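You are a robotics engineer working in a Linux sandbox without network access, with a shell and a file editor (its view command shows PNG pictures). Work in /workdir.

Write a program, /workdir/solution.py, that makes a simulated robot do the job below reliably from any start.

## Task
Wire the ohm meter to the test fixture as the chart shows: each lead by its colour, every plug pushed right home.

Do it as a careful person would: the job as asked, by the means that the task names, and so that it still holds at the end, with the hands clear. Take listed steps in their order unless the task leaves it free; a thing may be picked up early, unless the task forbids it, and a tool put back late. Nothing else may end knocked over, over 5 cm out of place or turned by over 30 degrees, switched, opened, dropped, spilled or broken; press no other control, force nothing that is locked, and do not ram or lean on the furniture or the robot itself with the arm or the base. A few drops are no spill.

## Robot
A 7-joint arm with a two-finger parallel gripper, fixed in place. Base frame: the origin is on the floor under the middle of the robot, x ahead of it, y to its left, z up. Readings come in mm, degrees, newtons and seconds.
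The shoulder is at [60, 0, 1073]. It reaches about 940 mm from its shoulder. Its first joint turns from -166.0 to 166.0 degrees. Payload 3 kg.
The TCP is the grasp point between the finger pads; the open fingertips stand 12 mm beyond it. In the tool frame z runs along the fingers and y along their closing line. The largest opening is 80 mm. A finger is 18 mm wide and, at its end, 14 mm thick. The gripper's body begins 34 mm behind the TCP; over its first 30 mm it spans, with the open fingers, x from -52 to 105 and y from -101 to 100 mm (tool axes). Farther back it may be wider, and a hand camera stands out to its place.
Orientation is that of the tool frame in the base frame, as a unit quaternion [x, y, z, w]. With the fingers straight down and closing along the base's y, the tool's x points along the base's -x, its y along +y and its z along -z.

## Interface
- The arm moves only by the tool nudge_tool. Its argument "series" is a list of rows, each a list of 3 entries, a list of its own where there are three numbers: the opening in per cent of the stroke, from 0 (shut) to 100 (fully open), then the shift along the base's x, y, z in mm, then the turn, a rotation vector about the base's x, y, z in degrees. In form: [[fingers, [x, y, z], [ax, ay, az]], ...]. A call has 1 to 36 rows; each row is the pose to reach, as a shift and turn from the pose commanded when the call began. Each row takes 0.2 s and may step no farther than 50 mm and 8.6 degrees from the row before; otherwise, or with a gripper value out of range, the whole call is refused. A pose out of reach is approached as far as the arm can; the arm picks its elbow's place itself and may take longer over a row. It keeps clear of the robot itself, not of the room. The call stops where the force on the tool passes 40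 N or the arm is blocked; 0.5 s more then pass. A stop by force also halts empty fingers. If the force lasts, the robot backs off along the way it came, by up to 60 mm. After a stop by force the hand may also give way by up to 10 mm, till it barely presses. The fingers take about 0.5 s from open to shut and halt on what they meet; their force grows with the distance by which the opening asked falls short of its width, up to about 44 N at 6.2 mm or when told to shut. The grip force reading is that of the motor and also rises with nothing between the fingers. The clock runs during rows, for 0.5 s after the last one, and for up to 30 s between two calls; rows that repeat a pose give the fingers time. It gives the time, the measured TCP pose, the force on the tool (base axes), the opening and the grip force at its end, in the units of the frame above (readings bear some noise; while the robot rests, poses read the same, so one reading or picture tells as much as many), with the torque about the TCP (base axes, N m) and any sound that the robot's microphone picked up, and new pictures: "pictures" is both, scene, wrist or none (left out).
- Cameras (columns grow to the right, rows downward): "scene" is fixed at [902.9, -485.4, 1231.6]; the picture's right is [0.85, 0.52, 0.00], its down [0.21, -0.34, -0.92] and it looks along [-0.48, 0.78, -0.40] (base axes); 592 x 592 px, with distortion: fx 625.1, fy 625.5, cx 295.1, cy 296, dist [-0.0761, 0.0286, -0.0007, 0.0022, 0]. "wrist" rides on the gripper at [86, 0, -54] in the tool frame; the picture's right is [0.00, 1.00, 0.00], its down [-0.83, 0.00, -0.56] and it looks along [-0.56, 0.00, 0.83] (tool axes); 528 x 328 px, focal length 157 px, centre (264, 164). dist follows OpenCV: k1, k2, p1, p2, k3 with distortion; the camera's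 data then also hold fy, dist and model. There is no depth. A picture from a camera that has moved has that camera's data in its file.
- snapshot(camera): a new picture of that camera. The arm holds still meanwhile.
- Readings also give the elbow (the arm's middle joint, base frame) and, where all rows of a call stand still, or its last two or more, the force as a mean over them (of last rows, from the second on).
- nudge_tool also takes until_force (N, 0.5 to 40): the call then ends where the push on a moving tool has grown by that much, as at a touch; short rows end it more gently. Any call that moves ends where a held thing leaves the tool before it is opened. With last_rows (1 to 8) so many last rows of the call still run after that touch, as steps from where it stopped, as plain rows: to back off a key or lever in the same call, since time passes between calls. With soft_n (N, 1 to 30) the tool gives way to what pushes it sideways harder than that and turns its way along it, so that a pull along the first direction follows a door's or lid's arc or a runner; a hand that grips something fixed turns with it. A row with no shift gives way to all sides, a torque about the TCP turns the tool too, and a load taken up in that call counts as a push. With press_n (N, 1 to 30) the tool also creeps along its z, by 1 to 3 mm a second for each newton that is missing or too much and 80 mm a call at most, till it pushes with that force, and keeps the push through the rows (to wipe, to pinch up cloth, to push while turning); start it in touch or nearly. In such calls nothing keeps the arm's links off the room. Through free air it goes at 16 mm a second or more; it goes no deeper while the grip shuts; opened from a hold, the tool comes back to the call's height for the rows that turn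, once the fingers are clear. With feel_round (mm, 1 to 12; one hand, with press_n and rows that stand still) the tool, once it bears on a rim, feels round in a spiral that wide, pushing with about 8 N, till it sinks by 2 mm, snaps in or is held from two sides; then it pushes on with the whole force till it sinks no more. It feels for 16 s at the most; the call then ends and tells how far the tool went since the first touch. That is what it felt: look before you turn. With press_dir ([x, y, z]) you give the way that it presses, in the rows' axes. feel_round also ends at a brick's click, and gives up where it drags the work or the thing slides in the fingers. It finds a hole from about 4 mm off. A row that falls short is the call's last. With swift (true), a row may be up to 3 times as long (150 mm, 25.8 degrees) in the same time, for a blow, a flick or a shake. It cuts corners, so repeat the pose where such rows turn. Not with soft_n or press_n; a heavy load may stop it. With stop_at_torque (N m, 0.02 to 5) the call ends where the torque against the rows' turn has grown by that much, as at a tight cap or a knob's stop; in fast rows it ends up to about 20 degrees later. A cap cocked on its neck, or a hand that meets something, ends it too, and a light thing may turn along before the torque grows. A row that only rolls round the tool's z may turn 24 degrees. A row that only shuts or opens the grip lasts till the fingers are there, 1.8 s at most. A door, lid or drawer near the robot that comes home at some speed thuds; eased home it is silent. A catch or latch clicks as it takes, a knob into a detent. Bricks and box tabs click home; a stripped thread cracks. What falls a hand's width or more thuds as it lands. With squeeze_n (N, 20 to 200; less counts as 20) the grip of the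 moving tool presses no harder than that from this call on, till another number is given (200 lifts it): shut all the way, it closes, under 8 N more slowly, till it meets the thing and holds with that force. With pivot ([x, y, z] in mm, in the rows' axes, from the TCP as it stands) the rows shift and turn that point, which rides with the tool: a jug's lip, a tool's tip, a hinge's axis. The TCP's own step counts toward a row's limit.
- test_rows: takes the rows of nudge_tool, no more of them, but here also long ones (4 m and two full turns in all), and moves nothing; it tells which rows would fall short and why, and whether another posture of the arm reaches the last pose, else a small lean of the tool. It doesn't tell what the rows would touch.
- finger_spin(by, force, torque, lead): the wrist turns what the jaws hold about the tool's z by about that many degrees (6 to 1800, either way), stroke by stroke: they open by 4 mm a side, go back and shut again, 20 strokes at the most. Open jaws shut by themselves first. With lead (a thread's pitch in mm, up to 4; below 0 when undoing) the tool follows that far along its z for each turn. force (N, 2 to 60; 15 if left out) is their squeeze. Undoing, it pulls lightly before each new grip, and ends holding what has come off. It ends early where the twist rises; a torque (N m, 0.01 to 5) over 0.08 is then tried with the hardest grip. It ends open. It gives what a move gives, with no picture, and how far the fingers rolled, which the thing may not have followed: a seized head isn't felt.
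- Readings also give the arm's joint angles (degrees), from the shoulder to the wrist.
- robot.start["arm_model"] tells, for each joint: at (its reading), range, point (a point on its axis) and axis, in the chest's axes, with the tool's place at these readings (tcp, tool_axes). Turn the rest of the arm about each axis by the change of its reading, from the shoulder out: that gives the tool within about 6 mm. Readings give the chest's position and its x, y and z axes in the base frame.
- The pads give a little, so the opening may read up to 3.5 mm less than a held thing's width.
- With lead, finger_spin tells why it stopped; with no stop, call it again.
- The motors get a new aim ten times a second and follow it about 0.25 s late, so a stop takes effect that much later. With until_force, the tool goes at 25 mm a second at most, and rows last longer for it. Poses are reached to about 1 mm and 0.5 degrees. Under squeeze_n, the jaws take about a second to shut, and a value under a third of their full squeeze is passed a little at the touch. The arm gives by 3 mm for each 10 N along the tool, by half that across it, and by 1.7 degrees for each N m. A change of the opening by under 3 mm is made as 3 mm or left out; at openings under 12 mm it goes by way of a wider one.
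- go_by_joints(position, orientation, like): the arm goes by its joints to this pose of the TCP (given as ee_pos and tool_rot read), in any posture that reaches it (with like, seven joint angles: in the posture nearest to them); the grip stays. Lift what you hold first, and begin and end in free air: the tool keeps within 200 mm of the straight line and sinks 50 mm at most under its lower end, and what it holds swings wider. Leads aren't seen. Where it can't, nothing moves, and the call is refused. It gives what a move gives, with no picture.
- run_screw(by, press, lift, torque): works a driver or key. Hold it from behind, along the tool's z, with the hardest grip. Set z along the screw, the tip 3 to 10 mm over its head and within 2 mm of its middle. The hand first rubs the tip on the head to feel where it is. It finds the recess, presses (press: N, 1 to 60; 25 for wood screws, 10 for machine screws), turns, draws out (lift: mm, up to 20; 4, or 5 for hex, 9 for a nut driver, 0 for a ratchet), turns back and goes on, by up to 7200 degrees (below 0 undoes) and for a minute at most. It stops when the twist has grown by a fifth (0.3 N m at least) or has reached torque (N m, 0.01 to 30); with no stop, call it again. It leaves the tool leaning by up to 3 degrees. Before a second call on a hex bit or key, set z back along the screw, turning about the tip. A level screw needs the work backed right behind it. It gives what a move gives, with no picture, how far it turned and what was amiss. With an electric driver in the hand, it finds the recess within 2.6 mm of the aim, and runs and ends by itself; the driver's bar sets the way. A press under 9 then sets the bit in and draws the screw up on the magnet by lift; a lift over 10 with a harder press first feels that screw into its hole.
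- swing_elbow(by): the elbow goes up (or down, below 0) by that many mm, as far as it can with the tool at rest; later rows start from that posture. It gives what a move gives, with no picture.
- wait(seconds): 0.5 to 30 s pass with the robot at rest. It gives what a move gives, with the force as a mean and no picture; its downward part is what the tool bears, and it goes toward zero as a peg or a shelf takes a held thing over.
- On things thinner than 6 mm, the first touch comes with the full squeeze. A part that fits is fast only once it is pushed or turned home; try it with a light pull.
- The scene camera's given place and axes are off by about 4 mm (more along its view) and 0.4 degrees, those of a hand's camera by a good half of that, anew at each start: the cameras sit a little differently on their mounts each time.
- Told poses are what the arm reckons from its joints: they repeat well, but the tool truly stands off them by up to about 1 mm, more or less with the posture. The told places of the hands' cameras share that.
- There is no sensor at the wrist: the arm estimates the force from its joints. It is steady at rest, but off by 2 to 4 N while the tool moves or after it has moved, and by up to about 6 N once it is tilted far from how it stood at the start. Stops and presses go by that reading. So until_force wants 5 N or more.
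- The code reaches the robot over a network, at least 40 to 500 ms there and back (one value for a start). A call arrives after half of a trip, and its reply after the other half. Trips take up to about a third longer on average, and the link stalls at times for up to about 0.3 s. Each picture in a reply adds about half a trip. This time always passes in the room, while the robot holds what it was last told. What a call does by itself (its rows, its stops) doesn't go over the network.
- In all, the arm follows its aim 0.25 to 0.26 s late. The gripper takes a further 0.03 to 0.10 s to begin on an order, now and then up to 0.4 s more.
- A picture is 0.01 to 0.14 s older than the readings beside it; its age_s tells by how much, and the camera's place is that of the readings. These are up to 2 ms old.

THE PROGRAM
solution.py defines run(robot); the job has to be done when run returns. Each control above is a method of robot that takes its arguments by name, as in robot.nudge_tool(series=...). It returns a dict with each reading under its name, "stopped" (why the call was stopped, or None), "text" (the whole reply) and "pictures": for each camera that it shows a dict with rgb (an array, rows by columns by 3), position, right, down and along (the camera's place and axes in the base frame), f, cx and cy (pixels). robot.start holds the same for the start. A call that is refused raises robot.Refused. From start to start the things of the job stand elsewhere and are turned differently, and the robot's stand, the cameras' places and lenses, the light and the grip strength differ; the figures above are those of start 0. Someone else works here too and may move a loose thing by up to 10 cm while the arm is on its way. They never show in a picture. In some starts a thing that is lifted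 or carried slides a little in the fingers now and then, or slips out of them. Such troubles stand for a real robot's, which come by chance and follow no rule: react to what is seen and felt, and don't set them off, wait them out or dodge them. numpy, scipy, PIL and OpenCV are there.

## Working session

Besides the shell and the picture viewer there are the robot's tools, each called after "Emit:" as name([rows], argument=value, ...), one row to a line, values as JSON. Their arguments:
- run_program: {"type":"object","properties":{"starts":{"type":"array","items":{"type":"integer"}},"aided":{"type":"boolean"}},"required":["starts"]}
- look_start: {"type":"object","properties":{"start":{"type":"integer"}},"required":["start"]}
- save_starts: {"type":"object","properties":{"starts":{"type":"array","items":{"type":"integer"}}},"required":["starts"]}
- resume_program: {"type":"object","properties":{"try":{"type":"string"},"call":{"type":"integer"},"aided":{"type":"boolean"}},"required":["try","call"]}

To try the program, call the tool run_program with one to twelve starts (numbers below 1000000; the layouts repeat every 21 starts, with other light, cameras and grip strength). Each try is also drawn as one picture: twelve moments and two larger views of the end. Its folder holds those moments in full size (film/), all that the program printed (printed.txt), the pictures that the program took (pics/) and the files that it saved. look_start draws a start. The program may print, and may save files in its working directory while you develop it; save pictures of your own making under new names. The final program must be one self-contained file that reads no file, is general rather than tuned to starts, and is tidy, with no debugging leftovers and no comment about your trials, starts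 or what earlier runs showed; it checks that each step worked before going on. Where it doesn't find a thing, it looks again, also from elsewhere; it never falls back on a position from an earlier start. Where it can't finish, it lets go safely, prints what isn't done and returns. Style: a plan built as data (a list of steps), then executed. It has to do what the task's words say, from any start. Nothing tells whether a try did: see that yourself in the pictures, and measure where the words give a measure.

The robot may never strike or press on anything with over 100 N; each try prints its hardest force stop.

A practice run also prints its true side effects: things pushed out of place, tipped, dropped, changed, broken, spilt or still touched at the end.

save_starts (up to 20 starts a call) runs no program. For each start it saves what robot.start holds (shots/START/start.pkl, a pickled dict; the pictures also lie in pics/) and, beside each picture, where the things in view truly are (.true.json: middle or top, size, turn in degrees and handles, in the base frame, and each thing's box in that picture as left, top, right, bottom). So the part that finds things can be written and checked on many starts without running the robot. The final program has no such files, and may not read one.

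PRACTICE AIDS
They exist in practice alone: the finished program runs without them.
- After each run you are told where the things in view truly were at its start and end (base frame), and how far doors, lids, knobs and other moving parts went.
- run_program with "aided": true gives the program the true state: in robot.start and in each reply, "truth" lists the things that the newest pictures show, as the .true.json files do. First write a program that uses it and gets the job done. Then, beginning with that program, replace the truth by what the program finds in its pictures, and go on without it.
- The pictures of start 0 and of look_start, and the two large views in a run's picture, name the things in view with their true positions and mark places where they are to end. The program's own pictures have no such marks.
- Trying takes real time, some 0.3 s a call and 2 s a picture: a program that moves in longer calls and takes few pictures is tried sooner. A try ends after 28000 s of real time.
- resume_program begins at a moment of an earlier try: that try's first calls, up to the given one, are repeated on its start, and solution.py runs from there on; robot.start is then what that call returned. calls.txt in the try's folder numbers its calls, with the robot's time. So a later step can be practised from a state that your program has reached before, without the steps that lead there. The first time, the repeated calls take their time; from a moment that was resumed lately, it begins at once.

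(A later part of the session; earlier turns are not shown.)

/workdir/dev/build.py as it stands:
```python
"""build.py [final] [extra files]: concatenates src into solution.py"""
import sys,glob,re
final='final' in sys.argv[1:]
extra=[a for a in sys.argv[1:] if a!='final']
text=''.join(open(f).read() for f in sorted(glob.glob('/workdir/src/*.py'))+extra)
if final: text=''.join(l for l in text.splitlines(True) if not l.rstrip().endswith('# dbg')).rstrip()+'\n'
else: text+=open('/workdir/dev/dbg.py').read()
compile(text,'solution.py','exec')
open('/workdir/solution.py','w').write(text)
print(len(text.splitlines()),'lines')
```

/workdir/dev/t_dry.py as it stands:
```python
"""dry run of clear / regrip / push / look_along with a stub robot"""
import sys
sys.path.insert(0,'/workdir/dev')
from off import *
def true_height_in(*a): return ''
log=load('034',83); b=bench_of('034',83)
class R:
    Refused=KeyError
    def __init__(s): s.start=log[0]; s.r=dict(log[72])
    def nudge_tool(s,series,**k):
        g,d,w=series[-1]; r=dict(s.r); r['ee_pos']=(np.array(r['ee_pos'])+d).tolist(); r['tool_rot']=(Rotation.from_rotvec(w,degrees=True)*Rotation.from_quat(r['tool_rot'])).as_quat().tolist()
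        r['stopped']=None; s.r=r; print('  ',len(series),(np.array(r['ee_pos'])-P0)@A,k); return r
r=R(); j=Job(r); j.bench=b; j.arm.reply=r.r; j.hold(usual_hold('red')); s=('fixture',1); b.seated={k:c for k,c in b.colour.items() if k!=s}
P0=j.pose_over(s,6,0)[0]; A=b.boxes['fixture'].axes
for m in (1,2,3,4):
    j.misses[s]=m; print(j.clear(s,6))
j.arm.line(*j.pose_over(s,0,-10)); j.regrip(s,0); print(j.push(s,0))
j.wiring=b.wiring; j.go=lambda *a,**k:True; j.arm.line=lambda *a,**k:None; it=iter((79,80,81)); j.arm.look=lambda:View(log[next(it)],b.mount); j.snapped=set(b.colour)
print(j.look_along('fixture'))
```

Emit:
run_program(starts=[93,74,73,76,83,84,85,86,88,89,90,91], aided=true)

```text
start 93: the program ran to its end; ended at 1206 s after 623 calls; force stops 0; side effects: none; picture: runs/035_start93/film.png
truly, at the start (base frame, mm): red lead middle [156.0, 529.0, 743.0]; red plug middle [306.0, 497.0, 746.0], turned -130.0 degrees; red plug middle [290.0, 476.0, 746.0], turned -110.0 degrees; yellow lead middle [425.0, 117.0, 724.0]; yellow plug middle [356.0, 246.0, 746.0], turned 15.0 degrees; yellow plug middle [395.0, 257.0, 746.0], turned 15.0 degrees; blue lead middle [773.0, 92.0, 742.0]; blue plug middle [630.0, 46.0, 746.0], turned 108.0 degrees; blue plug middle [623.0, 85.0, 746.0], turned 121.0 degrees; black lead middle [227.0, 491.0, 744.0]; black plug middle [304.0, 362.0, 746.0], turned -156.0 degrees; black plug middle [267.0, 346.0, 746.0], turned -154.0 degrees; green lead middle [507.0, 211.0, 742.0]; green plug middle [407.0, 323.0, 746.0], turned -170.0 degrees; green plug middle [440.0, 345.0, 746.0], turned 47.0 degrees
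truly, at the end (base frame, mm): red lead middle [440.0, 485.0, 841.0]; red plug middle [320.0, 610.0, 806.0], turned -154.0 degrees; red plug middle [531.0, 415.0, 806.0], turned -12.0 degrees; yellow lead middle [443.0, 518.0, 830.0]; yellow plug middle [348.0, 581.0, 806.0], turned -174.0 degrees; yellow plug middle [511.0, 449.0, 806.0], turned 92.0 degrees; blue lead middle [497.0, 445.0, 826.0]; blue plug middle [376.0, 553.0, 806.0], turned -146.0 degrees; blue plug middle [571.0, 345.0, 806.0], turned 24.0 degrees; black lead middle [483.0, 460.0, 837.0]; black plug middle [405.0, 525.0, 806.0], turned 50.0 degrees; black plug middle [591.0, 311.0, 806.0], turned -137.0 degrees; green lead middle [559.0, 488.0, 832.0]; green plug middle [551.0, 380.0, 806.0], turned 29.0 degrees; green plug middle [433.0, 496.0, 806.0], turned -36.0 degrees; ohm meter middle [403.0, 580.0, 767.0], turned -45.0 degrees
All ten plugs are home.

start 74: the program ran to its end; ended at 1383 s after 601 calls; force stops 0; side effects: none; picture: runs/035_start74/film.png
truly, at the start (base frame, mm): red lead middle [270.0, 570.0, 742.0]; red plug middle [343.0, 439.0, 746.0], turned -147.0 degrees; red plug middle [306.0, 425.0, 746.0], turned -153.0 degrees; yellow lead middle [543.0, 183.0, 742.0]; yellow plug middle [401.0, 232.0, 746.0], turned -127.0 degrees; yellow plug middle [419.0, 268.0, 746.0], turned -126.0 degrees; blue lead middle [684.0, 163.0, 742.0]; blue plug middle [682.0, 13.0, 746.0], turned -157.0 degrees; blue plug middle [643.0, 18.0, 746.0], turned -94.0 degrees; black lead middle [230.0, 480.0, 742.0]; black plug middle [308.0, 352.0, 746.0], turned -31.0 degrees; black plug middle [272.0, 336.0, 746.0], turned -128.0 degrees; green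 lead middle [459.0, 239.0, 746.0]; green plug middle [370.0, 357.0, 746.0], turned 66.0 degrees; green plug middle [405.0, 377.0, 746.0], turned 33.0 degrees
truly, at the end (base frame, mm): red lead middle [451.0, 491.0, 844.0]; red plug middle [355.0, 574.0, 806.0], turned 54.0 degrees; red plug middle [581.0, 389.0, 806.0], turned -40.0 degrees; yellow lead middle [492.0, 455.0, 828.0]; yellow plug middle [383.0, 546.0, 806.0], turned -171.0 degrees; yellow plug middle [549.0, 413.0, 806.0], turned 49.0 degrees; blue lead middle [558.0, 419.0, 830.0]; blue plug middle [411.0, 518.0, 806.0], turned -142.0 degrees; blue plug middle [645.0, 341.0, 806.0], turned 48.0 degrees; black lead middle [580.0, 434.0, 830.0]; black plug middle [677.0, 317.0, 806.0], turned 84.0 degrees; black plug middle [440.0, 489.0, 806.0], turned 40.0 degrees; green lead middle [529.0, 436.0, 826.0]; green plug middle [468.0, 461.0, 806.0], turned 41.0 degrees; green plug middle [613.0, 365.0, 806.0], turned -131.0 degrees; ohm meter middle [438.0, 545.0, 767.0], turned -45.0 degrees
All ten plugs are home.

start 73: the program ran to its end; ended at 1452 s after 659 calls; force stops 0; side effects: none; picture: runs/035_start73/film.png
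truly, at the start (base frame, mm): red lead middle [132.0, 724.0, 742.0]; red plug middle [265.0, 655.0, 746.0], turned -113.0 degrees; red plug middle [243.0, 623.0, 746.0], turned -119.0 degrees; yellow lead middle [404.0, 284.0, 734.0]; yellow plug middle [349.0, 421.0, 746.0], turned 7.0 degrees; yellow plug middle [387.0, 433.0, 746.0], turned 13.0 degrees; blue lead middle [733.0, 365.0, 742.0]; blue plug middle [671.0, 228.0, 746.0], turned 156.0 degrees; blue plug middle [637.0, 250.0, 746.0], turned 168.0 degrees; black lead middle [112.0, 630.0, 742.0]; black plug middle [238.0, 548.0, 746.0], turned 26.0 degrees; black plug middle [212.0, 518.0, 746.0], turned -118.0 degrees; green lead middle [386.0, 375.0, 744.0]; green plug middle [292.0, 493.0, 746.0], turned -150.0 degrees; green plug middle [327.0, 513.0, 746.0], turned -151.0 degrees
truly, at the end (base frame, mm): red lead middle [480.0, 696.0, 827.0]; red plug middle [320.0, 751.0, 806.0], turned -163.0 degrees; red plug middle [536.0, 565.0, 806.0], turned 51.0 degrees; yellow lead middle [482.0, 669.0, 833.0]; yellow plug middle [348.0, 723.0, 806.0], turned -139.0 degrees; yellow plug middle [508.0, 593.0, 806.0], turned -29.0 degrees; blue lead middle [538.0, 648.0, 823.0]; blue plug middle [376.0, 694.0, 806.0], turned -137.0 degrees; blue plug middle [592.0, 508.0, 806.0], turned 41.0 degrees; black lead middle [540.0, 573.0, 822.0]; black plug middle [404.0, 666.0, 806.0], turned -105.0 degrees; black plug middle [620.0, 479.0, 806.0], turned 39.0 degrees; green lead middle [527.0, 561.0, 818.0]; green plug middle [564.0, 536.0, 806.0], turned 129.0 degrees; green plug middle [433.0, 638.0, 806.0], turned 40.0 degrees; ohm meter middle [403.0, 721.0, 767.0], turned -45.0 degrees
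Setback: there is no room to take the yellow plug
Setback: there is no room to take the yellow plug
All ten plugs are home.

start 76: the program ran to its end; ended at 1102 s after 535 calls; force stops 0; side effects: none; picture: runs/035_start76/film.png
truly, at the start (base frame, mm): red lead middle [176.0, 721.0, 742.0]; red plug middle [302.0, 639.0, 746.0], turned -119.0 degrees; red plug middle [276.0, 609.0, 746.0], turned -125.0 degrees; yellow lead middle [467.0, 407.0, 742.0]; yellow plug middle [321.0, 437.0, 746.0], turned -121.0 degrees; yellow plug middle [334.0, 475.0, 746.0], turned -118.0 degrees; blue lead middle [704.0, 347.0, 743.0]; blue plug middle [614.0, 223.0, 746.0], turned 138.0 degrees; blue plug middle [590.0, 254.0, 746.0], turned -42.0 degrees; black lead middle [97.0, 619.0, 740.0]; black plug middle [241.0, 582.0, 746.0], turned 69.0 degrees; black plug middle [227.0, 545.0, 746.0], turned 69.0 degrees; green lead middle [604.0, 426.0, 744.0]; green plug middle [467.0, 488.0, 746.0], turned -122.0 degrees; green plug middle [489.0, 521.0, 746.0], turned -123.0 degrees
truly, at the end (base frame, mm): red lead middle [445.0, 735.0, 841.0]; red plug middle [517.0, 603.0, 806.0], turned -162.0 degrees; red plug middle [284.0, 786.0, 806.0], turned 43.0 degrees; yellow lead middle [400.0, 699.0, 843.0]; yellow plug middle [490.0, 633.0, 806.0], turned -135.0 degrees; yellow plug middle [313.0, 758.0, 806.0], turned 39.0 degrees; blue lead middle [484.0, 627.0, 829.0]; blue plug middle [341.0, 730.0, 806.0], turned -134.0 degrees; blue plug middle [571.0, 544.0, 806.0], turned 37.0 degrees; black lead middle [513.0, 644.0, 832.0]; black plug middle [369.0, 701.0, 806.0], turned 14.0 degrees; black plug middle [597.0, 514.0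, 806.0], turned 58.0 degrees; green lead middle [493.0, 577.0, 804.0]; green plug middle [398.0, 673.0, 806.0], turned 125.0 degrees; green plug middle [544.0, 574.0, 806.0], turned 39.0 degrees; ohm meter middle [368.0, 757.0, 767.0], turned -45.0 degrees
All ten plugs are home.

start 83: the program ran to its end; ended at 1247 s after 613 calls; force stops 0; side effects: none; picture: runs/035_start83/film.png
truly, at the start (base frame, mm): red lead middle [163.0, 540.0, 742.0]; red plug middle [309.0, 507.0, 746.0], turned -97.0 degrees; red plug middle [295.0, 469.0, 746.0], turned -106.0 degrees; yellow lead middle [456.0, 100.0, 732.0]; yellow plug middle [381.0, 229.0, 746.0], turned 20.0 degrees; yellow plug middle [419.0, 242.0, 746.0], turned 20.0 degrees; blue lead middle [736.0, 183.0, 742.0]; blue plug middle [690.0, 40.0, 746.0], turned 163.0 degrees; blue plug middle [654.0, 57.0, 746.0], turned 175.0 degrees; black lead middle [277.0, 519.0, 744.0]; black plug middle [380.0, 413.0, 746.0], turned -38.0 degrees; black plug middle [348.0, 390.0, 746.0], turned 21.0 degrees; green lead middle [592.0, 227.0, 742.0]; green plug middle [457.0, 293.0, 746.0], turned -148.0 degrees; green plug middle [480.0, 327.0, 746.0], turned 69.0 degrees; ohm meter middle [403.0, 580.0, 767.0], turned -45.0 degrees
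truly, at the end (base frame, mm): red lead middle [460.0, 508.0, 852.0]; red plug middle [320.0, 610.0, 806.0], turned -138.0 degrees; red plug middle [527.0, 404.0, 806.0], turned 55.0 degrees; yellow lead middle [440.0, 514.0, 834.0]; yellow plug middle [348.0, 581.0, 806.0], turned -120.0 degrees; yellow plug middle [497.0, 431.0, 806.0], turned 119.0 degrees; blue lead middle [501.0, 478.0, 826.0]; blue plug middle [586.0, 350.0, 806.0], turned 91.0 degrees; blue plug middle [376.0, 553.0, 806.0], turned 34.0 degrees; black lead middle [489.0, 455.0, 827.0]; black plug middle [615.0, 323.0, 806.0], turned 46.0 degrees; black plug middle [404.0, 525.0, 806.0], turned 176.0 degrees; green lead middle [529.0, 514.0, 825.0]; green plug middle [433.0, 496.0, 806.0], turned 141.0 degrees; green plug middle [556.0, 377.0, 806.0], turned -121.0 degrees; ohm meter middle [403.0, 580.0, 767.0], turned -45.0 degrees
All ten plugs are home.

start 84: the program ran to its end; ended at 1051 s after 519 calls; force stops 0; side effects: none; picture: runs/035_start84/film.png
truly, at the start (base frame, mm): red lead middle [237.0, 451.0, 742.0]; red plug middle [384.0, 425.0, 746.0], turned -96.0 degrees; red plug middle [372.0, 387.0, 746.0], turned -102.0 degrees; yellow lead middle [526.0, 103.0, 742.0]; yellow plug middle [408.0, 195.0, 746.0], turned -150.0 degrees; yellow plug middle [437.0, 223.0, 746.0], turned -146.0 degrees; blue lead middle [719.0, 187.0, 742.0]; blue plug middle [686.0, 41.0, 746.0], turned 176.0 degrees; blue plug middle [648.0, 54.0, 746.0], turned -144.0 degrees; black lead middle [214.0, 353.0, 738.0]; black plug middle [359.0, 320.0, 746.0], turned 70.0 degrees; black plug middle [346.0, 282.0, 746.0], turned 70.0 degrees; green lead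 middle [578.0, 228.0, 742.0]; green plug middle [443.0, 292.0, 746.0], turned -139.0 degrees; green plug middle [465.0, 326.0, 746.0], turned 79.0 degrees; test fixture middle [627.0, 361.0, 777.0], turned -57.0 degrees
truly, at the end (base frame, mm): red lead middle [506.0, 514.0, 844.0]; red plug middle [573.0, 374.0, 806.0], turned -145.0 degrees; red plug middle [355.0, 574.0, 806.0], turned 45.0 degrees; yellow lead middle [531.0, 494.0, 834.0]; yellow plug middle [552.0, 407.0, 806.0], turned 148.0 degrees; yellow plug middle [383.0, 546.0, 806.0], turned 44.0 degrees; blue lead middle [538.0, 407.0, 832.0]; blue plug middle [411.0, 518.0, 806.0], turned -150.0 degrees; blue plug middle [617.0, 306.0, 806.0], turned 38.0 degrees; black lead middle [529.0, 419.0, 837.0]; black plug middle [440.0, 489.0, 806.0], turned 22.0 degrees; black plug middle [638.0, 273.0, 806.0], turned -145.0 degrees; green lead middle [595.0, 455.0, 833.0]; green plug middle [595.0, 340.0, 806.0], turned 45.0 degrees; green plug middle [468.0, 461.0, 806.0], turned -30.0 degrees; ohm meter middle [438.0, 545.0, 767.0], turned -45.0 degrees
All ten plugs are home.

start 85: the program ran to its end; ended at 1215 s after 621 calls; force stops 0; side effects: none; picture: runs/035_start85/film.png
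truly, at the start (base frame, mm): red lead middle [266.0, 556.0, 742.0]; red plug middle [380.0, 459.0, 746.0], turned -127.0 degrees; red plug middle [351.0, 432.0, 746.0], turned -133.0 degrees; yellow lead middle [516.0, 146.0, 744.0]; yellow plug middle [399.0, 243.0, 746.0], turned -118.0 degrees; yellow plug middle [428.0, 264.0, 746.0], turned -139.0 degrees; blue lead middle [755.0, 218.0, 742.0]; blue plug middle [682.0, 87.0, 746.0], turned 151.0 degrees; blue plug middle [650.0, 111.0, 746.0], turned 164.0 degrees; black lead middle [64.0, 527.0, 742.0]; black plug middle [199.0, 464.0, 746.0], turned 50.0 degrees; black plug middle [178.0, 430.0, 746.0], turned -8.0 degrees; green lead middle [462.0, 219.0, 743.0]; green plug middle [375.0, 345.0, 746.0], turned 26.0 degrees; green plug middle [416.0, 357.0, 746.0], turned 37.0 degrees
truly, at the end (base frame, mm): red lead middle [451.0, 497.0, 847.0]; red plug middle [500.0, 400.0, 806.0], turned -134.0 degrees; red plug middle [320.0, 610.0, 806.0], turned -31.0 degrees; yellow lead middle [437.0, 490.0, 834.0]; yellow plug middle [348.0, 581.0, 806.0], turned -163.0 degrees; yellow plug middle [472.0, 428.0, 806.0], turned 47.0 degrees; blue lead middle [503.0, 486.0, 828.0]; blue plug middle [556.0, 342.0, 806.0], turned 72.0 degrees; blue plug middle [376.0, 553.0, 806.0], turned 39.0 degrees; black lead middle [460.0, 447.0, 829.0]; black plug middle [404.0, 525.0, 806.0], turned 44.0 degrees; black plug middle [584.0, 314.0, 806.0], turned -122.0 degrees; green lead middle [438.0, 436.0, 806.0]; green plug middle [433.0, 496.0, 806.0], turned 72.0 degrees; green plug middle [528.0, 371.0, 806.0], turned -102.0 degrees; test fixture middle [555.0, 398.0, 777.0], turned -46.0 degrees
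All ten plugs are home.

start 86: the program ran to its end; ended at 1497 s after 668 calls; force stops 0; side effects: none; picture: runs/035_start86/film.png
truly, at the start (base frame, mm): red lead middle [208.0, 635.0, 742.0]; red plug middle [325.0, 542.0, 746.0], turned -125.0 degrees; red plug middle [296.0, 514.0, 746.0], turned -131.0 degrees; yellow lead middle [405.0, 281.0, 742.0]; yellow plug middle [288.0, 375.0, 746.0], turned -148.0 degrees; yellow plug middle [318.0, 403.0, 746.0], turned -145.0 degrees; blue lead middle [701.0, 249.0, 742.0]; blue plug middle [602.0, 136.0, 746.0], turned 139.0 degrees; blue plug middle [576.0, 167.0, 746.0], turned 152.0 degrees; black lead middle [110.0, 537.0, 741.0]; black plug middle [251.0, 488.0, 746.0], turned 63.0 degrees; black plug middle [234.0, 453.0, 746.0], turned 63.0 degrees; green lead middle [535.0, 387.0, 742.0]; green plug middle [392.0, 432.0, 746.0], turned -139.0 degrees; green plug middle [409.0, 468.0, 746.0], turned 77.0 degrees; ohm meter middle [368.0, 686.0, 767.0], turned -45.0 degrees
truly, at the end (base frame, mm): red lead middle [401.0, 648.0, 843.0]; red plug middle [500.0, 516.0, 806.0], turned 122.0 degrees; red plug middle [284.0, 716.0, 806.0], turned -72.0 degrees; yellow lead middle [417.0, 568.0, 820.0]; yellow plug middle [313.0, 687.0, 806.0], turned 176.0 degrees; yellow plug middle [468.0, 539.0, 806.0], turned 24.0 degrees; blue lead middle [476.0, 541.0, 829.0]; blue plug middle [341.0, 659.0, 806.0], turned -140.0 degrees; blue plug middle [565.0, 470.0, 806.0], turned 46.0 degrees; black lead middle [459.0, 563.0, 822.0]; black plug middle [369.0, 631.0, 809.0], turned 38.0 degrees; black plug middle [598.0, 446.0, 806.0], turned -151.0 degrees; green lead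 middle [505.0, 621.0, 831.0]; green plug middle [397.0, 602.0, 806.0], turned 142.0 degrees; green plug middle [533.0, 493.0, 806.0], turned -120.0 degrees; ohm meter middle [368.0, 686.0, 767.0], turned -45.0 degrees
Setback: the red plug did not go home in the fixture
Not done: the black plug is not home in the meter

start 88: the program ran to its end; ended at 1081 s after 530 calls; force stops 0; side effects: none; picture: runs/035_start88/film.png
truly, at the start (base frame, mm): red lead middle [142.0, 564.0, 742.0]; red plug middle [287.0, 533.0, 746.0], turned -74.0 degrees; red plug middle [276.0, 495.0, 746.0], turned -113.0 degrees; yellow lead middle [465.0, 176.0, 742.0]; yellow plug middle [347.0, 268.0, 746.0], turned -147.0 degrees; yellow plug middle [376.0, 296.0, 746.0], turned -144.0 degrees; blue lead middle [713.0, 244.0, 742.0]; blue plug middle [715.0, 94.0, 746.0], turned -171.0 degrees; blue plug middle [675.0, 99.0, 746.0], turned -169.0 degrees; black lead middle [106.0, 524.0, 744.0]; black plug middle [236.0, 454.0, 746.0], turned 60.0 degrees; black plug middle [217.0, 420.0, 746.0], turned 51.0 degrees; green lead middle [605.0, 238.0, 742.0]; green plug middle [492.0, 315.0, 746.0], turned -124.0 degrees; green plug middle [507.0, 352.0, 746.0], turned 76.0 degrees; ohm meter middle [403.0, 580.0, 767.0], turned -45.0 degrees
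truly, at the end (base frame, mm): red lead middle [472.0, 558.0, 844.0]; red plug middle [540.0, 418.0, 806.0], turned -149.0 degrees; red plug middle [320.0, 610.0, 806.0], turned 53.0 degrees; yellow lead middle [466.0, 512.0, 840.0]; yellow plug middle [348.0, 581.0, 806.0], turned 177.0 degrees; yellow plug middle [510.0, 445.0, 806.0], turned 48.0 degrees; blue lead middle [520.0, 450.0, 828.0]; blue plug middle [376.0, 553.0, 806.0], turned -132.0 degrees; blue plug middle [599.0, 364.0, 806.0], turned 52.0 degrees; black lead middle [547.0, 466.0, 842.0]; black plug middle [628.0, 337.0, 806.0], turned 91.0 degrees; black plug middle [404.0, 525.0, 806.0], turned 29.0 degrees; green lead middle [526.0, 521.0, 828.0]; green plug middle [433.0, 496.0, 806.0], turned 157.0 degrees; green plug middle [569.0, 391.0, 806.0], turned -132.0 degrees; ohm meter middle [403.0, 580.0, 767.0], turned -45.0 degrees
All ten plugs are home.

start 89: the program ran to its end; ended at 1184 s after 544 calls; force stops 0; side effects: none; picture: runs/035_start89/film.png
truly, at the start (base frame, mm): red lead middle [104.0, 708.0, 742.0]; red plug middle [213.0, 605.0, 746.0], turned -130.0 degrees; red plug middle [182.0, 580.0, 746.0], turned -136.0 degrees; yellow lead middle [357.0, 221.0, 741.0]; yellow plug middle [285.0, 353.0, 746.0], turned 21.0 degrees; yellow plug middle [322.0, 367.0, 746.0], turned 21.0 degrees; blue lead middle [556.0, 285.0, 742.0]; blue plug middle [477.0, 158.0, 746.0], turned 160.0 degrees; blue plug middle [446.0, 183.0, 746.0], turned -161.0 degrees; black lead middle [138.0, 570.0, 742.0]; black plug middle [223.0, 444.0, 746.0], turned -3.0 degrees; black plug middle [184.0, 432.0, 746.0], turned -156.0 degrees; green lead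 middle [413.0, 327.0, 742.0]; green plug middle [340.0, 458.0, 746.0], turned 138.0 degrees; green plug middle [378.0, 472.0, 746.0], turned 55.0 degrees
truly, at the end (base frame, mm): red lead middle [345.0, 648.0, 856.0]; red plug middle [214.0, 716.0, 806.0], turned -148.0 degrees; red plug middle [432.0, 535.0, 806.0], turned 152.0 degrees; yellow lead middle [359.0, 632.0, 832.0]; yellow plug middle [242.0, 687.0, 806.0], turned -163.0 degrees; yellow plug middle [406.0, 566.0, 806.0], turned 46.0 degrees; blue lead middle [404.0, 563.0, 828.0]; blue plug middle [270.0, 659.0, 806.0], turned -120.0 degrees; blue plug middle [483.0, 474.0, 806.0], turned 38.0 degrees; black lead middle [392.0, 554.0, 833.0]; black plug middle [298.0, 631.0, 806.0], turned 54.0 degrees; black plug middle [509.0, 443.0, 806.0], turned -144.0 degrees; green lead middle [452.0, 613.0, 820.0]; green plug middle [327.0, 603.0, 806.0], turned 36.0 degrees; green plug middle [457.0, 504.0, 806.0], turned 25.0 degrees; ohm meter middle [297.0, 686.0, 767.0], turned -45.0 degrees
All ten plugs are home.

start 90: the program ran to its end; ended at 1296 s after 602 calls; force stops 0; side effects: none; picture: runs/035_start90/film.png
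truly, at the start (base frame, mm): red lead middle [307.0, 599.0, 742.0]; red plug middle [457.0, 585.0, 746.0], turned -99.0 degrees; red plug middle [447.0, 546.0, 746.0], turned -87.0 degrees; yellow lead middle [565.0, 346.0, 742.0]; yellow plug middle [427.0, 410.0, 746.0], turned -132.0 degrees; yellow plug middle [452.0, 442.0, 746.0], turned 68.0 degrees; blue lead middle [732.0, 333.0, 743.0]; blue plug middle [708.0, 183.0, 746.0], turned 178.0 degrees; blue plug middle [673.0, 197.0, 746.0], turned 135.0 degrees; black lead middle [320.0, 658.0, 744.0]; black plug middle [369.0, 518.0, 746.0], turned -173.0 degrees; black plug middle [328.0, 507.0, 746.0], turned 39.0 degrees; green lead middle [637.0, 354.0, 743.0]; green plug middle [519.0, 442.0, 746.0], turned -128.0 degrees; green plug middle [538.0, 469.0, 746.0], turned -145.0 degrees
truly, at the end (base frame, mm): red lead middle [529.0, 699.0, 841.0]; red plug middle [596.0, 555.0, 806.0], turned -139.0 degrees; red plug middle [390.0, 751.0, 806.0], turned 48.0 degrees; yellow lead middle [555.0, 681.0, 832.0]; yellow plug middle [573.0, 588.0, 806.0], turned 24.0 degrees; yellow plug middle [419.0, 723.0, 806.0], turned 48.0 degrees; blue lead middle [576.0, 578.0, 834.0]; blue plug middle [447.0, 694.0, 806.0], turned -148.0 degrees; blue plug middle [641.0, 489.0, 806.0], turned 38.0 degrees; black lead middle [596.0, 590.0, 836.0]; black plug middle [664.0, 456.0, 806.0], turned 77.0 degrees; black plug middle [475.0, 666.0, 806.0], turned 40.0 degrees; green lead middle [604.0, 647.0, 830.0]; green plug middle [503.0, 638.0, 806.0], turned 156.0 degrees; green plug middle [618.0, 522.0, 806.0], turned -137.0 degrees; ohm meter middle [474.0, 721.0, 767.0], turned -45.0 degrees
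All ten plugs are home.

start 91: the program ran to its end; ended at 1019 s after 475 calls; force stops 0; side effects: none; picture: runs/035_start91/film.png
truly, at the start (base frame, mm): red lead middle [139.0, 624.0, 742.0]; red plug middle [255.0, 530.0, 746.0], turned -125.0 degrees; red plug middle [226.0, 502.0, 746.0], turned -132.0 degrees; yellow lead middle [471.0, 263.0, 743.0]; yellow plug middle [328.0, 311.0, 746.0], turned -138.0 degrees; yellow plug middle [345.0, 344.0, 746.0], turned 10.0 degrees; blue lead middle [742.0, 193.0, 742.0]; blue plug middle [607.0, 128.0, 746.0], turned 116.0 degrees; blue plug middle [595.0, 166.0, 746.0], turned 129.0 degrees; black lead middle [170.0, 515.0, 742.0]; black plug middle [284.0, 418.0, 746.0], turned -13.0 degrees; black plug middle [254.0, 391.0, 746.0], turned -110.0 degrees; green lead middle [417.0, 348.0, 743.0]; green plug middle [307.0, 450.0, 746.0], turned 40.0 degrees; green plug middle [339.0, 475.0, 746.0], turned 40.0 degrees; test fixture middle [510.0, 490.0, 777.0], turned -43.0 degrees
truly, at the end (base frame, mm): red lead middle [379.0, 601.0, 845.0]; red plug middle [249.0, 680.0, 806.0], turned -178.0 degrees; red plug middle [454.0, 489.0, 806.0], turned 56.0 degrees; yellow lead middle [384.0, 589.0, 831.0]; yellow plug middle [277.0, 652.0, 806.0], turned -170.0 degrees; yellow plug middle [425.0, 516.0, 806.0], turned 47.0 degrees; blue lead middle [440.0, 525.0, 824.0]; blue plug middle [305.0, 624.0, 806.0], turned -122.0 degrees; blue plug middle [513.0, 435.0, 806.0], turned 54.0 degrees; black lead middle [454.0, 470.0, 827.0]; black plug middle [543.0, 408.0, 806.0], turned 53.0 degrees; black plug middle [334.0, 595.0, 806.0], turned -121.0 degrees; green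 lead middle [503.0, 535.0, 846.0]; green plug middle [362.0, 567.0, 806.0], turned 42.0 degrees; green plug middle [484.0, 462.0, 806.0], turned -27.0 degrees; ohm meter middle [332.0, 651.0, 767.0], turned -45.0 degrees
All ten plugs are home.
```

```bash
cd /workdir; ls runs | tail -14; grep -E 'clear|  stop|deep|^push|^H|== mend|TROUBLE' runs/035_start86/dbg.txt | cut -c1-170 | head -120
```

```text
034_start87
034_start93
035_start73
035_start74
035_start76
035_start83
035_start84
035_start85
035_start86
035_start88
035_start89
035_start90
035_start91
035_start93
HARD #1 #2
push -0.24 -0.30 SNAP -0.24 3.00
push -0.35 9.40 SNAP -0.45 22.50
push -0.04 0.50 SNAP -0.04 0.10
push -0.25 10.60 SNAP -0.25 18.70
push -1.55 13.80 SNAP -1.55 26.40
push -0.24 0.30 SNAP -0.24 2.90
push -1.24 9.80 no snap -1.34 20.70 #46
clear ('fixture', 1) 1 6
deep 11.44 
push -1.34 10.00 no snap -1.34 19.20 #47
clear ('fixture', 1) 2 6
deep 11.34 
push -0.44 9.10 no snap -0.44 21.10 #48
clear ('fixture', 1) 3 18
deep 11.04 
push 4.36 -0.70 no snap 4.26 1.60 #49
clear ('fixture', 1) 4 -18
  stop (0, -45, 1.5) [ -1. ,-27. ,  2.5] [1.3,5.6,2.5]
  stop (0, -90, -12) [ -1.8,-29.8,  2.7] [-0.8, 7.5, 2.2]
  stop (0, -90, 45) [ -5.6,-35.6, 12.6] [ 3.4, 6.1,-2.5]
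deep 9.94 
push 7.06 2.90 no snap 7.06 5.30 #50
TROUBLE the red plug did not go home in the fixture
clear ('fixture', 1) 5 6
deep 10.74 
push 3.76 1.70 no snap 3.66 2.20 #57
clear ('fixture', 1) 6 6
deep 11.24 
push -1.94 7.20 SNAP -1.94 16.30
push -0.35 13.40 SNAP -0.35 23.90
push -3.44 11.20 SNAP -3.44 24.80
push -3.55 12.40 SNAP -3.55 25.50
H m 0.6/T0 0.0/T0 0.6/T0 3.8/T3 0.6/T0 #80
H m 0.6/T0 0.0/T0 0.6/T0 3.8/T3 0.4/T0 #81
H m 0.4/T0 0.2/T0 0.4/T0 -1.4/T3 0.6/T0
HH m -0.2 -0.4 0.0 3.2 0.0
H f 0.8/T0 0.8/T0 0.4/T0 0.4/T0 0.6/T0 #83
H f 1.2/T0 0.4/T0 0.8/T0 1.0/T0 0.8/T0 #84
H f -0.2/T0 1.2/T0 1.0/T0 0.8/T0 0.8/T0
HH f 0.0 0.0 0.0 0.0 0.0 #85
```

```bash
cd /workdir; wc -l src/*; cat src/i_job.py
```

```text
  177 src/a_base.py
  234 src/b_view.py
  161 src/c_leads.py
  178 src/d_bench.py
   52 src/d_chart.py
  128 src/e_arm.py
  131 src/f_look.py
   55 src/g_grip.py
  290 src/h_pick.py
  413 src/i_job.py
 1819 total
# ---------------------------------------------------------------- plugging in

# Ways (right, back, up) of the pin's tip about a socket that push cords behind it, or draw them to the front.
PUSH_BACK = [(0, -55, 45), (0, -55, 1.5), (0, 26, 1.5), (8, 26, 1.5), (-8, 26, 1.5)]
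DRAW_FORWARD = [(0, 24, 45), (0, 24, 1.5), (0, -45, 1.5), (0, -90, -12), (0, -90, 45), (0, 0, 45)]
CLEARINGS = [(PUSH_BACK, 0), (DRAW_FORWARD, 0), (PUSH_BACK, 1), (DRAW_FORWARD, -1)]  # with the side to swing to
# Where the pin is set down (ahead, aside) to find the socket's mouth, the likeliest place first.
TAPS = sorted(((1 + 2.2 * (i + j % 2 / 2), 0.4 + 1.7 * j) for i in range(-5, 6) for j in range(-2, 3)),
              key=lambda tap: abs(tap[0] - 1.8) + 2.4 * abs(tap[1] - 0.6))[:28]
PULLS = (8, 13, 20)  # newtons with which a caught lead is lifted, try after try
# The hand's way that lifts a cord over the row of plugs and lowers it behind them, with the pin turned away from the
# cord: (share of the way between the lead's sockets, behind the row, share of the arch's height, the fingers' lean).
ARCH = [(0.3, -110, 0, 20), (0.25, -90, 1, 20), (0.15, 25, 0.97, 20), (0.55, 25, 0.65, 25), (1, 20, 0, 35)]
ARCH_HEIGHTS = (400, 330, 280)  # try after try
HOME = 1.9  # a plug that stays higher than this over its seat is not home


class Job(Picker):
    def __init__(self, robot):
        super().__init__(robot)
        self.checked, self.snapped, self.mended, self.in_doubt = {}, set(), [], False
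        self.misses = collections.Counter()  # how often a plug did not go home in each socket

    def pose_over(self, socket, swing, height, held=None):
        """The tool pose that holds the plug upright with its tip at height over a socket."""
        held = held or self.held
        lean = np.degrees(np.arctan2(held.axis[0], held.axis[2]))
        tool = tool_axes(self.bench.boxes[socket[0]].heading + 90 + swing, lean)
        return self.bench.socket(socket) + height * UP - tool @ held.tip, tool

    def winding(self, goal, place, anchor):
        """How far the hand would swing across the cord, which runs to anchor, on its way to a posture."""
        s = np.linspace(0, 1, 30)[:, None]
        places = self.arm.place + s * (place - self.arm.place)
        tools = self.arm.kinematics.forward(self.arm.joints + s * (goal - self.arm.joints))[1]
        side, cord = np.cross(tools[:, :, 1], UP), anchor - places
        angle = np.arctan2(side[:, 1], side[:, 0]) - np.arctan2(cord[:, 1], cord[:, 0])
        angle = np.degrees(np.unwrap(np.concatenate([[0], angle])))
        return max(0.0, abs(angle).max() - 160)

    def approaches(self, socket, held, anchor=None):
        """(swing, posture) for the ways in which the hand can stand at a socket, the best first."""
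        options = []
        for swing in (0, 6, -6, 12, -12, 18, -18, 24, -24, 36, -36):
            seat, tool = self.pose_over(socket, swing, -PIN_LENGTH, held)
            room = self.bench.clearance(seat + HAND @ tool.T).min()
            for cost, joints in self.postures(seat, tool)[:3] if room > 0.5 and len(options) < 7 else ():
                wound = 0 if anchor is None else self.winding(joints, seat, anchor)
                options.append((cost + 0.6 * abs(swing) + 0.3 * wound + 4 * max(0, 6 - room), swing, joints))
        return [option[1:] for option in sorted(options, key=lambda option: option[0])]

    def way_over(self, first, second, top):
        """(place, lean) for the hand on its way from a lead's first socket to its second."""
        start, end = self.bench.socket(first), self.bench.socket(second)
        return [(start + share * (end - start) + behind * self.bench.inward + max(155, height * top) * UP, lean)
                for share, behind, height, lean in ARCH]

    def way_beside(self, socket, anchor):
        """(place, lean) for the hand on its way to a socket, such that the cord to anchor trails along the row."""
        place, right = self.bench.socket(socket), towards(self.bench.heading - 90)
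        return [(place + 80 * np.sign((anchor - place) @ right) * right - 30 * self.bench.inward + 155 * UP, 25)]

    def lead_along(self, way, heading, joints):
        """Leads the held plug along a way that ends near the posture joints.

        Where the cord is caught and begins to pull, the hand backs off and leaves it at that.
        """
        arm, poses = self.arm, [(place, tool_axes(heading, lean)) for place, lean in way]
        for place, tool in poses[::-1]:
            joints = arm.kinematics.solve(place, tool, [joints])[0][0]
        if not self.go(*poses[0], near=joints):
            note("no lead along")  # dbg
            return
        for place, tool in poses[1:]:
            back = unit(arm.place - place)
            stopped = arm.pull(place, tool, 7)
            if stopped: note("lay", stopped[:60], np.linalg.norm(arm.place - place), arm.force)  # dbg
            self.check_hold()
            if stopped and stopped != SHORT:
                arm.line(arm.place + 30 * back, step=10)
                break

    def carry_to(self, socket, anchor, way):
        """Brings the held plug, whose cord runs to anchor, along a way over a socket. Gives the hand's swing."""
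        for swing, joints in self.approaches(socket, self.held, anchor):
            note("carry", socket, swing, "wound", self.winding(joints, self.bench.socket(socket), anchor))  # dbg
            self.lead_along(way, self.bench.boxes[socket[0]].heading + 90 + swing, joints)
            if self.go(*self.pose_over(socket, swing, STAGE), near=joints):
                return swing
        raise Trouble(f"there is no way to the {socket[0]}'s socket")

    def widest_swing(self, socket, side, otherwise):
        for swing in range(18 * side, 0, -6 * side) if side else ():
            seat, tool = self.pose_over(socket, swing, -PIN_LENGTH)
            miss = self.arm.kinematics.solve(seat, tool, [self.arm.joints])[1][0]
            if miss < 1 and self.bench.clearance(seat + HAND @ tool.T).min() > 0.5:
                return swing
        return otherwise

    def clear(self, socket, swing):
        """Moves cords off a socket with the held plug, each time in another way. Gives the hand's new swing."""
        path, side = CLEARINGS[(self.misses[socket] - 1) % len(CLEARINGS)]
        swing = self.widest_swing(socket, side, swing)
        place, tool = self.pose_over(socket, swing, 0)
        note("clear", socket, self.misses[socket], swing)  # dbg
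        for point in path:
            spots = place + (point * np.linspace([1, 1, 1], [0, 0, 1], 9)) @ self.bench.boxes[socket[0]].axes.T
            room = self.bench.clearance(spots[:, None] + HAND @ tool.T).min(1)
            if self.arm.pull(spots[np.minimum(room, 4).argmax()], tool, 7):
                note("  stop", point, (self.arm.place - place) @ self.bench.boxes[socket[0]].axes, self.arm.force)  # dbg
                self.arm.relax()
        self.check_hold()
        return swing

    def enter(self, socket, swing):
        """Brings the pin into the socket's mouth. False where something lies on the socket.

        A plug that is askew in the fingers has its pin off its place, so the hand taps about for the mouth.
        With the pin in it, the way back over the socket sets the plug straight.
        """
        arm, (place, tool) = self.arm, self.pose_over(socket, swing, 0)
        forward, touches = unit(at_height(tool[:, 2], 0)), []
        if arm.line(place + 5 * UP, tool, step=6, until_force=8):
            arm.line(place + 5 * UP, tool, step=2, until_force=8)
        for ahead, aside in TAPS:
            middle, top = place + aside * tool[:, 1], max(touches, default=place[2])
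            spot = at_height(middle + ahead * forward, top)
            if touches:
                arm.nudge([(at_height(p, top + 3.5), tool) for p in (arm.place, arm.place, spot)])
            arm.line(spot - 9 * UP, tool, step=1.1, until_force=6)
            touches.append(arm.place[2])
            self.check_hold()
            if arm.place[2] > place[2] + 2.8:
                note("enter high", ahead, aside, arm.place[2] - place[2])  # dbg
                return False
            if top - 3 < arm.place[2] and (arm.place[2] < top - 1 or len(touches) < 3):  # perhaps on the mouth's rim
                arm.stay(4, press_n=9, press_dir=[0, 0, -1])
            note("enter", ahead, aside, place[2] - touches[-1], (arm.place - place) @ self.bench.boxes[socket[0]].axes)  # dbg
            if arm.place[2] < top - 3:
                if abs(ahead) > 1.5:
                    arm.line(at_height(middle, arm.place[2]), tool, step=0.8)
                if arm.place[2] > top - 6:
                    arm.stay(6, press_n=11, press_dir=[0, 0, -1])
                    note("  in", top - arm.place[2])  # dbg
                if arm.place[2] < top - 5:
                    return True
        raise Upset(f"the {self.held.colour} plug's pin did not find the socket")

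    def regrip(self, socket, swing):
        """Takes the plug anew, straight and higher up, if it can be left to stand in the socket's mouth."""
        arm, usual = self.arm, usual_hold(self.held.colour)
        arm.stay(4, press_n=11, press_dir=[0, 0, -1])
        note("deep", self.pose_over(socket, swing, 0)[0][2] - arm.place[2], arm.heard)  # dbg
        if "snap" in arm.heard or arm.place[2] > self.pose_over(socket, swing, -8)[0][2]:
            return
        higher = usual.moved(np.eye(3), 3 * usual.axis)
        arm.set_fingers(17)
        arm.line(*self.pose_over(socket, swing, -7.5, higher), step=2)
        arm.set_fingers(0)
        note("regrip", arm.width)  # dbg
        self.hold(higher)
        self.check_hold()

    def push(self, socket, swing):
        """Pushes the plug down. Gives whether it went all the way: it may snap in with a cord under it."""
        arm, seat = self.arm, self.pose_over(socket, swing, -PIN_LENGTH)[0]
        arm.line(at_height(arm.place, seat[2] - 11), step=1.2, until_force=24)
        first = (arm.place[2] - seat[2], arm.force[2])  # dbg
        arm.relax()
        note("push", arm.place[2] - seat[2], arm.force[2], "SNAP" if "snap" in arm.heard else "no snap", *first)  # dbg
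        if arm.count("snap"):
            self.snapped.add(socket)
        return socket in self.snapped and arm.place[2] < seat[2] + HOME

    def release(self, socket):
        """Lets go of a plug that has snapped in, and backs away from it."""
        arm = self.arm
        self.bench.seated[socket] = self.held.colour
        arm.set_fingers(21)
        self.hold(None)
        arm.line(arm.place - 60 * arm.tool[:, 2], step=10)
        arm.line(arm.place + 70 * UP, step=15)

    def pull_out(self, socket, swing):
        arm, place = self.arm, self.pose_over(socket, swing, 0)[0]
        arm.line(at_height(arm.place, place[2] + 5), step=3)
        self.check_hold()
        self.listen(pops=int(socket in self.snapped))
        self.bench.seated.pop(socket, None)
        self.snapped.discard(socket)
        arm.line(at_height(arm.place, place[2] + 45), step=12, pictures="wrist")

    def set_in(self, socket, swing):
        """Plugs the held plug in from above its socket; where a cord gets in the way, clears it and tries again.

        A plug that only snaps in short of home at the last try is left for the check to find.
        """
        self.arm.line(*self.pose_over(socket, swing, 40), step=15, pictures="wrist")
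        for tries_left in range(len(CLEARINGS), -1, -1):
            slide = self.look_at_hold()
            self.arm.count("snap")
            if self.misses[socket]:
                swing = self.clear(socket, swing)
            if self.enter(socket, swing):
                if self.misses[socket] or abs(slide) > 4:
                    self.regrip(socket, swing)
                if self.push(socket, swing) or (socket in self.snapped and not tries_left):
                    return self.release(socket)
            self.misses[socket] += 1
            self.pull_out(socket, swing)
        raise Trouble(f"the {self.held.colour} plug did not go home in the {socket[0]}")

    def take_standing(self, socket, height=0.0):
        """Goes to a plug that stands at height over its seat and takes hold of it. Gives the hand's swing."""
        arm, held = self.arm, usual_hold(self.bench.seated[socket])
        for swing, joints in self.approaches(socket, held):
            place, tool = self.pose_over(socket, swing, height - PIN_LENGTH, held)
            if self.go(place - 60 * tool[:, 2] + 70 * UP, tool, near=joints):
                arm.opening = 21
                if any(arm.line(place - back * tool[:, 2], tool, step=8, until_force=12) for back in (60, 0)):
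                    raise Trouble(f"the way to the {held.colour} plug in the {socket[0]} is blocked")
                arm.set_fingers(0)
                if not 9 < arm.width < 13:
                    raise Upset(f"the fingers did not get the {held.colour} plug in the {socket[0]} squarely")
                self.hold(held)
                in_front = self.bench.spot(self.bench.right_of(place), 160, BARREL_RADIUS)
                self.rest = Grip(Plug(held.colour, in_front, -self.bench.inward), self.bench.level, LEAN)
                return swing
        raise Trouble(f"there is no way to the {held.colour} plug in the {socket[0]}")

    def plug_first_end(self, colour, pull):
        socket = self.lay_out(self.wiring[colour], pull)
        anchor = self.laid[-1].middle
        self.set_in(socket, self.carry_to(socket, anchor, self.way_beside(socket, anchor)))

    def connect(self, colour, effort):
        """Takes a plug of a lead off the table and puts it into one of its sockets."""
        free = self.open_sockets(colour)
        if not self.take_plug(self.search(colour), LEANING_GRIPS):
            raise Buried(f"no {colour} plug lies so that it can be taken")
        self.look_at_hold()
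        if len(free) == 2:
            self.plug_first_end(colour, PULLS[effort % 3])
        else:
            first = next(socket for socket in self.wiring[colour] if socket not in free)
            way = self.way_over(first, free[0], ARCH_HEIGHTS[effort % 3])
            self.set_in(free[0], self.carry_to(free[0], self.bench.socket(first), way))
        self.failed = []

    def free_lead(self, colour, effort):
        """Takes a lead wherever it can be taken, also by an end that is plugged in, and lays it out anew."""
        plugged = [socket for socket in self.wiring[colour] if socket in self.bench.seated]
        if plugged:
            self.pull_out(plugged[0], self.take_standing(plugged[0]))
            self.look_at_hold()
            self.arm.line(self.arm.place + 90 * UP, step=15)
            self.plug_first_end(colour, PULLS[effort % 3])
        elif self.take_plug(self.plugs_in(colour, self.views, 0), UPRIGHT_GRIPS):
            self.lay_out([], PULLS[effort % 3])
            self.lay_down()
            self.let_go()
        else:
            self.take_cord(colour)
            self.drag_out()
            self.let_go()

    def recover(self, trouble):
        """Backs off and ends with an empty hand; what it held is laid on the table."""
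        note("TROUBLE", trouble)  # dbg
        print("Setback:", trouble)
        arm = self.arm
        self.in_doubt |= isinstance(trouble, Upset)
        if self.held is not None and arm.width > EMPTY:
            if self.bench.from_boxes(arm.place) < 50:
                arm.line(arm.place + 25 * UP, step=4)
                arm.line(arm.place + HOVER * UP, step=15)
            try:
                self.lay_down()
            except Trouble as other:
                print("Setback:", other)
        self.let_go()

    def listen(self, pops=0):
        """Trusts no plug any more if more than so many were heard to come out."""
        if self.arm.count("pop") > pops:
            self.snapped, self.in_doubt = set(), True

    def take_stock(self):
        """After a mishap, or the sound of a plug coming out, looks anew at the instruments and the plugs in them."""
        self.listen()
        if self.in_doubt:
            self.checked, self.in_doubt = {}, False
            for name in self.bench.boxes:
                self.measure_again(name)
                self.look_along(name)

    def look_along(self, name):
        """Sees from the front which plugs stand in an instrument. Gives their heights over their seats."""
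        box, marks = self.bench.boxes[name], {}
        wanted = {socket: colour for colour in COLOURS for socket in self.wiring[colour] if socket[0] == name}
        for right in (0, 45, -45):
            place, tool = camera_pose(box.middle + box.axes @ [right, -128, 20], box.heading + 90, 84)
            if self.go(place + 80 * UP, tool):
                self.arm.line(place, tool, step=15)
                view = self.bench.prepare(self.arm.look())
                self.arm.line(place + 80 * UP, tool, step=15)
                seen = {socket: shoulder_marks(view, self.bench.socket(socket), wanted[socket]) for socket in wanted}
                note("H", name[0], " ".join("%s/%s" % (None if seen[s] is None else round(HEIGHTS[seen[s].argmax()], 1), true_height_in(self, s)) for s in sorted(seen)))  # dbg
                marks.update({socket: marks.get(socket, 0) + mark for socket, mark in seen.items() if mark is not None})
        heights = {socket: HEIGHTS[mark.argmax()] for socket, mark in marks.items()}
        usual = np.clip(np.median(list(heights.values())), -1.8, 1.8) if len(heights) > 2 else 0.0
        heights = {socket: height - usual for socket, height in heights.items()}
        for socket, colour in wanted.items():
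            self.bench.seated.pop(socket, None)
            if socket in self.snapped:
                heights[socket] = min(heights.get(socket, 0.0), 6.0)  # cords may hide it
            if socket in heights:
                self.bench.seated[socket] = colour
        note("HH", name[0], " ".join("%.1f" % heights.get(s, np.nan) for s in sorted(wanted)))  # dbg
        return heights

    # ---- the steps of the plan

    def wire(self, colour, may_wait=False):
        """Plugs in both ends of a lead. One that lies buried may wait till the others are off the table."""
        self.failed, buried, failures = [], False, 0
        for _ in range(12):
            try:
                self.take_stock()
                if not self.open_sockets(colour) or self.arm.reply["time"] > PATIENCE:
                    return
                note("==", colour, SPY.calls); save_state(self)  # dbg
                self.checked = {}
                (self.free_lead if buried else self.connect)(colour, failures // 2)
                buried = False
            except Trouble as trouble:
                failures += 1
                buried = isinstance(trouble, Buried)
                if not buried:
                    self.recover(trouble)
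                elif may_wait and len(self.open_sockets(colour)) == 2:
                    return

    def wire_if_free(self, colour):
        self.wire(colour, may_wait=True)

    def check(self, name):
        self.take_stock()
        if name not in self.checked:
            note("== check", name); save_state(self)  # dbg
            self.checked[name] = self.look_along(name)

    def mend(self, name):
        """Pushes home the plugs that the check found standing too high, or else sets them in anew."""
        for socket, height in list(self.checked.get(name, {}).items()):
            if height > HOME and self.arm.reply["time"] < PATIENCE:
                note("== mend", SPY.calls, socket, height); save_state(self)  # dbg
                self.checked = {}
                self.mended.append(socket)
                swing = self.take_standing(socket, height)
                if self.mended.count(socket) == 1 and self.push(socket, swing):
                    self.release(socket)
                else:
                    self.misses[socket] += 1
                    self.pull_out(socket, swing)
                    self.set_in(socket, swing)

    def plan(self):
        """The leads that lie farthest from the instruments come first: that makes room for the others.

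        The later rounds do nothing unless a lead had to wait or a check found fault.
        """
        def room(colour):
            return max([self.bench.from_boxes(plug.middle) for plug, _ in self.plugs_in(colour, self.views)], default=0)

        leads, boxes = sorted(COLOURS, key=room, reverse=True), list(self.bench.boxes)
        first_round = [(self.wire_if_free, colour) for colour in leads]
        later_round = ([(self.wire, colour) for colour in leads]
                       + [(action, name) for name in boxes for action in (self.check, self.mend)])
        return first_round + 3 * later_round + [(self.check, name) for name in boxes]

    def withdraw(self):
        """Takes the empty hand up and away from the instruments."""
        if self.held is not None:
            self.recover(Trouble("the work was broken off"))
        if not (self.bench and self.look_at(self.bench.spot(0, 20, 50), 280, self.bench.heading, (35, 45, 25))):
            self.arm.line(self.arm.place + HOVER * UP, step=15)

    def not_done(self):
        if not self.wiring:
            return ["no lead is wired"]
        return [f"the {colour} plug is not home in the {socket[0]}" for colour, sockets in self.wiring.items()
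                for socket in sockets if self.checked.get(socket[0], {}).get(socket, np.inf) > HOME]


def run(robot):
    job = Job(robot)
    try:
        job.survey()
        job.read_wiring()
        for action, subject in job.plan():
            try:
                action(subject)
            except Trouble as trouble:
                job.recover(trouble)
    except Trouble as trouble:
        print("Stopped:", trouble)
    try:
        job.withdraw()
    except Trouble as trouble:
        print("The hand could not be taken away:", trouble)
    left = job.not_done()
    print("Not done: " + "; ".join(left) if left else "All ten plugs are home.")
```

```bash
cd /workdir; cp -r src src_035; python3 dev/build.py final; python3 dev/lint.py; cp solution.py final_036.py; wc -l solution.py; grep -n -E 'dbg|note\(|truth|open\(|pickle|PATIENCE =' solution.py | head; python3 dev/t_dry.py 2>&1 | tail -5
```

```text
1785 lines
undefined set()
long []
1785 solution.py
41:PATIENCE = 2400.0  # seconds after which nothing new is begun
   2 [-1.  -0.1 -4.5] {}
   18 [ -1.   -0.1 -26. ] {'until_force': 24}
   2 [ -1.1   0.4 -26. ] {}
False
{('fixture', 1): np.float64(5.600000000000005), ('fixture', 0): np.float64(-0.6000000000000005), ('fixture', 3): np.float64(0.0), ('fixture', 4): np.float64(-0.20000000000000018), ('fixture', 2): np.float64(0.0)}
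```

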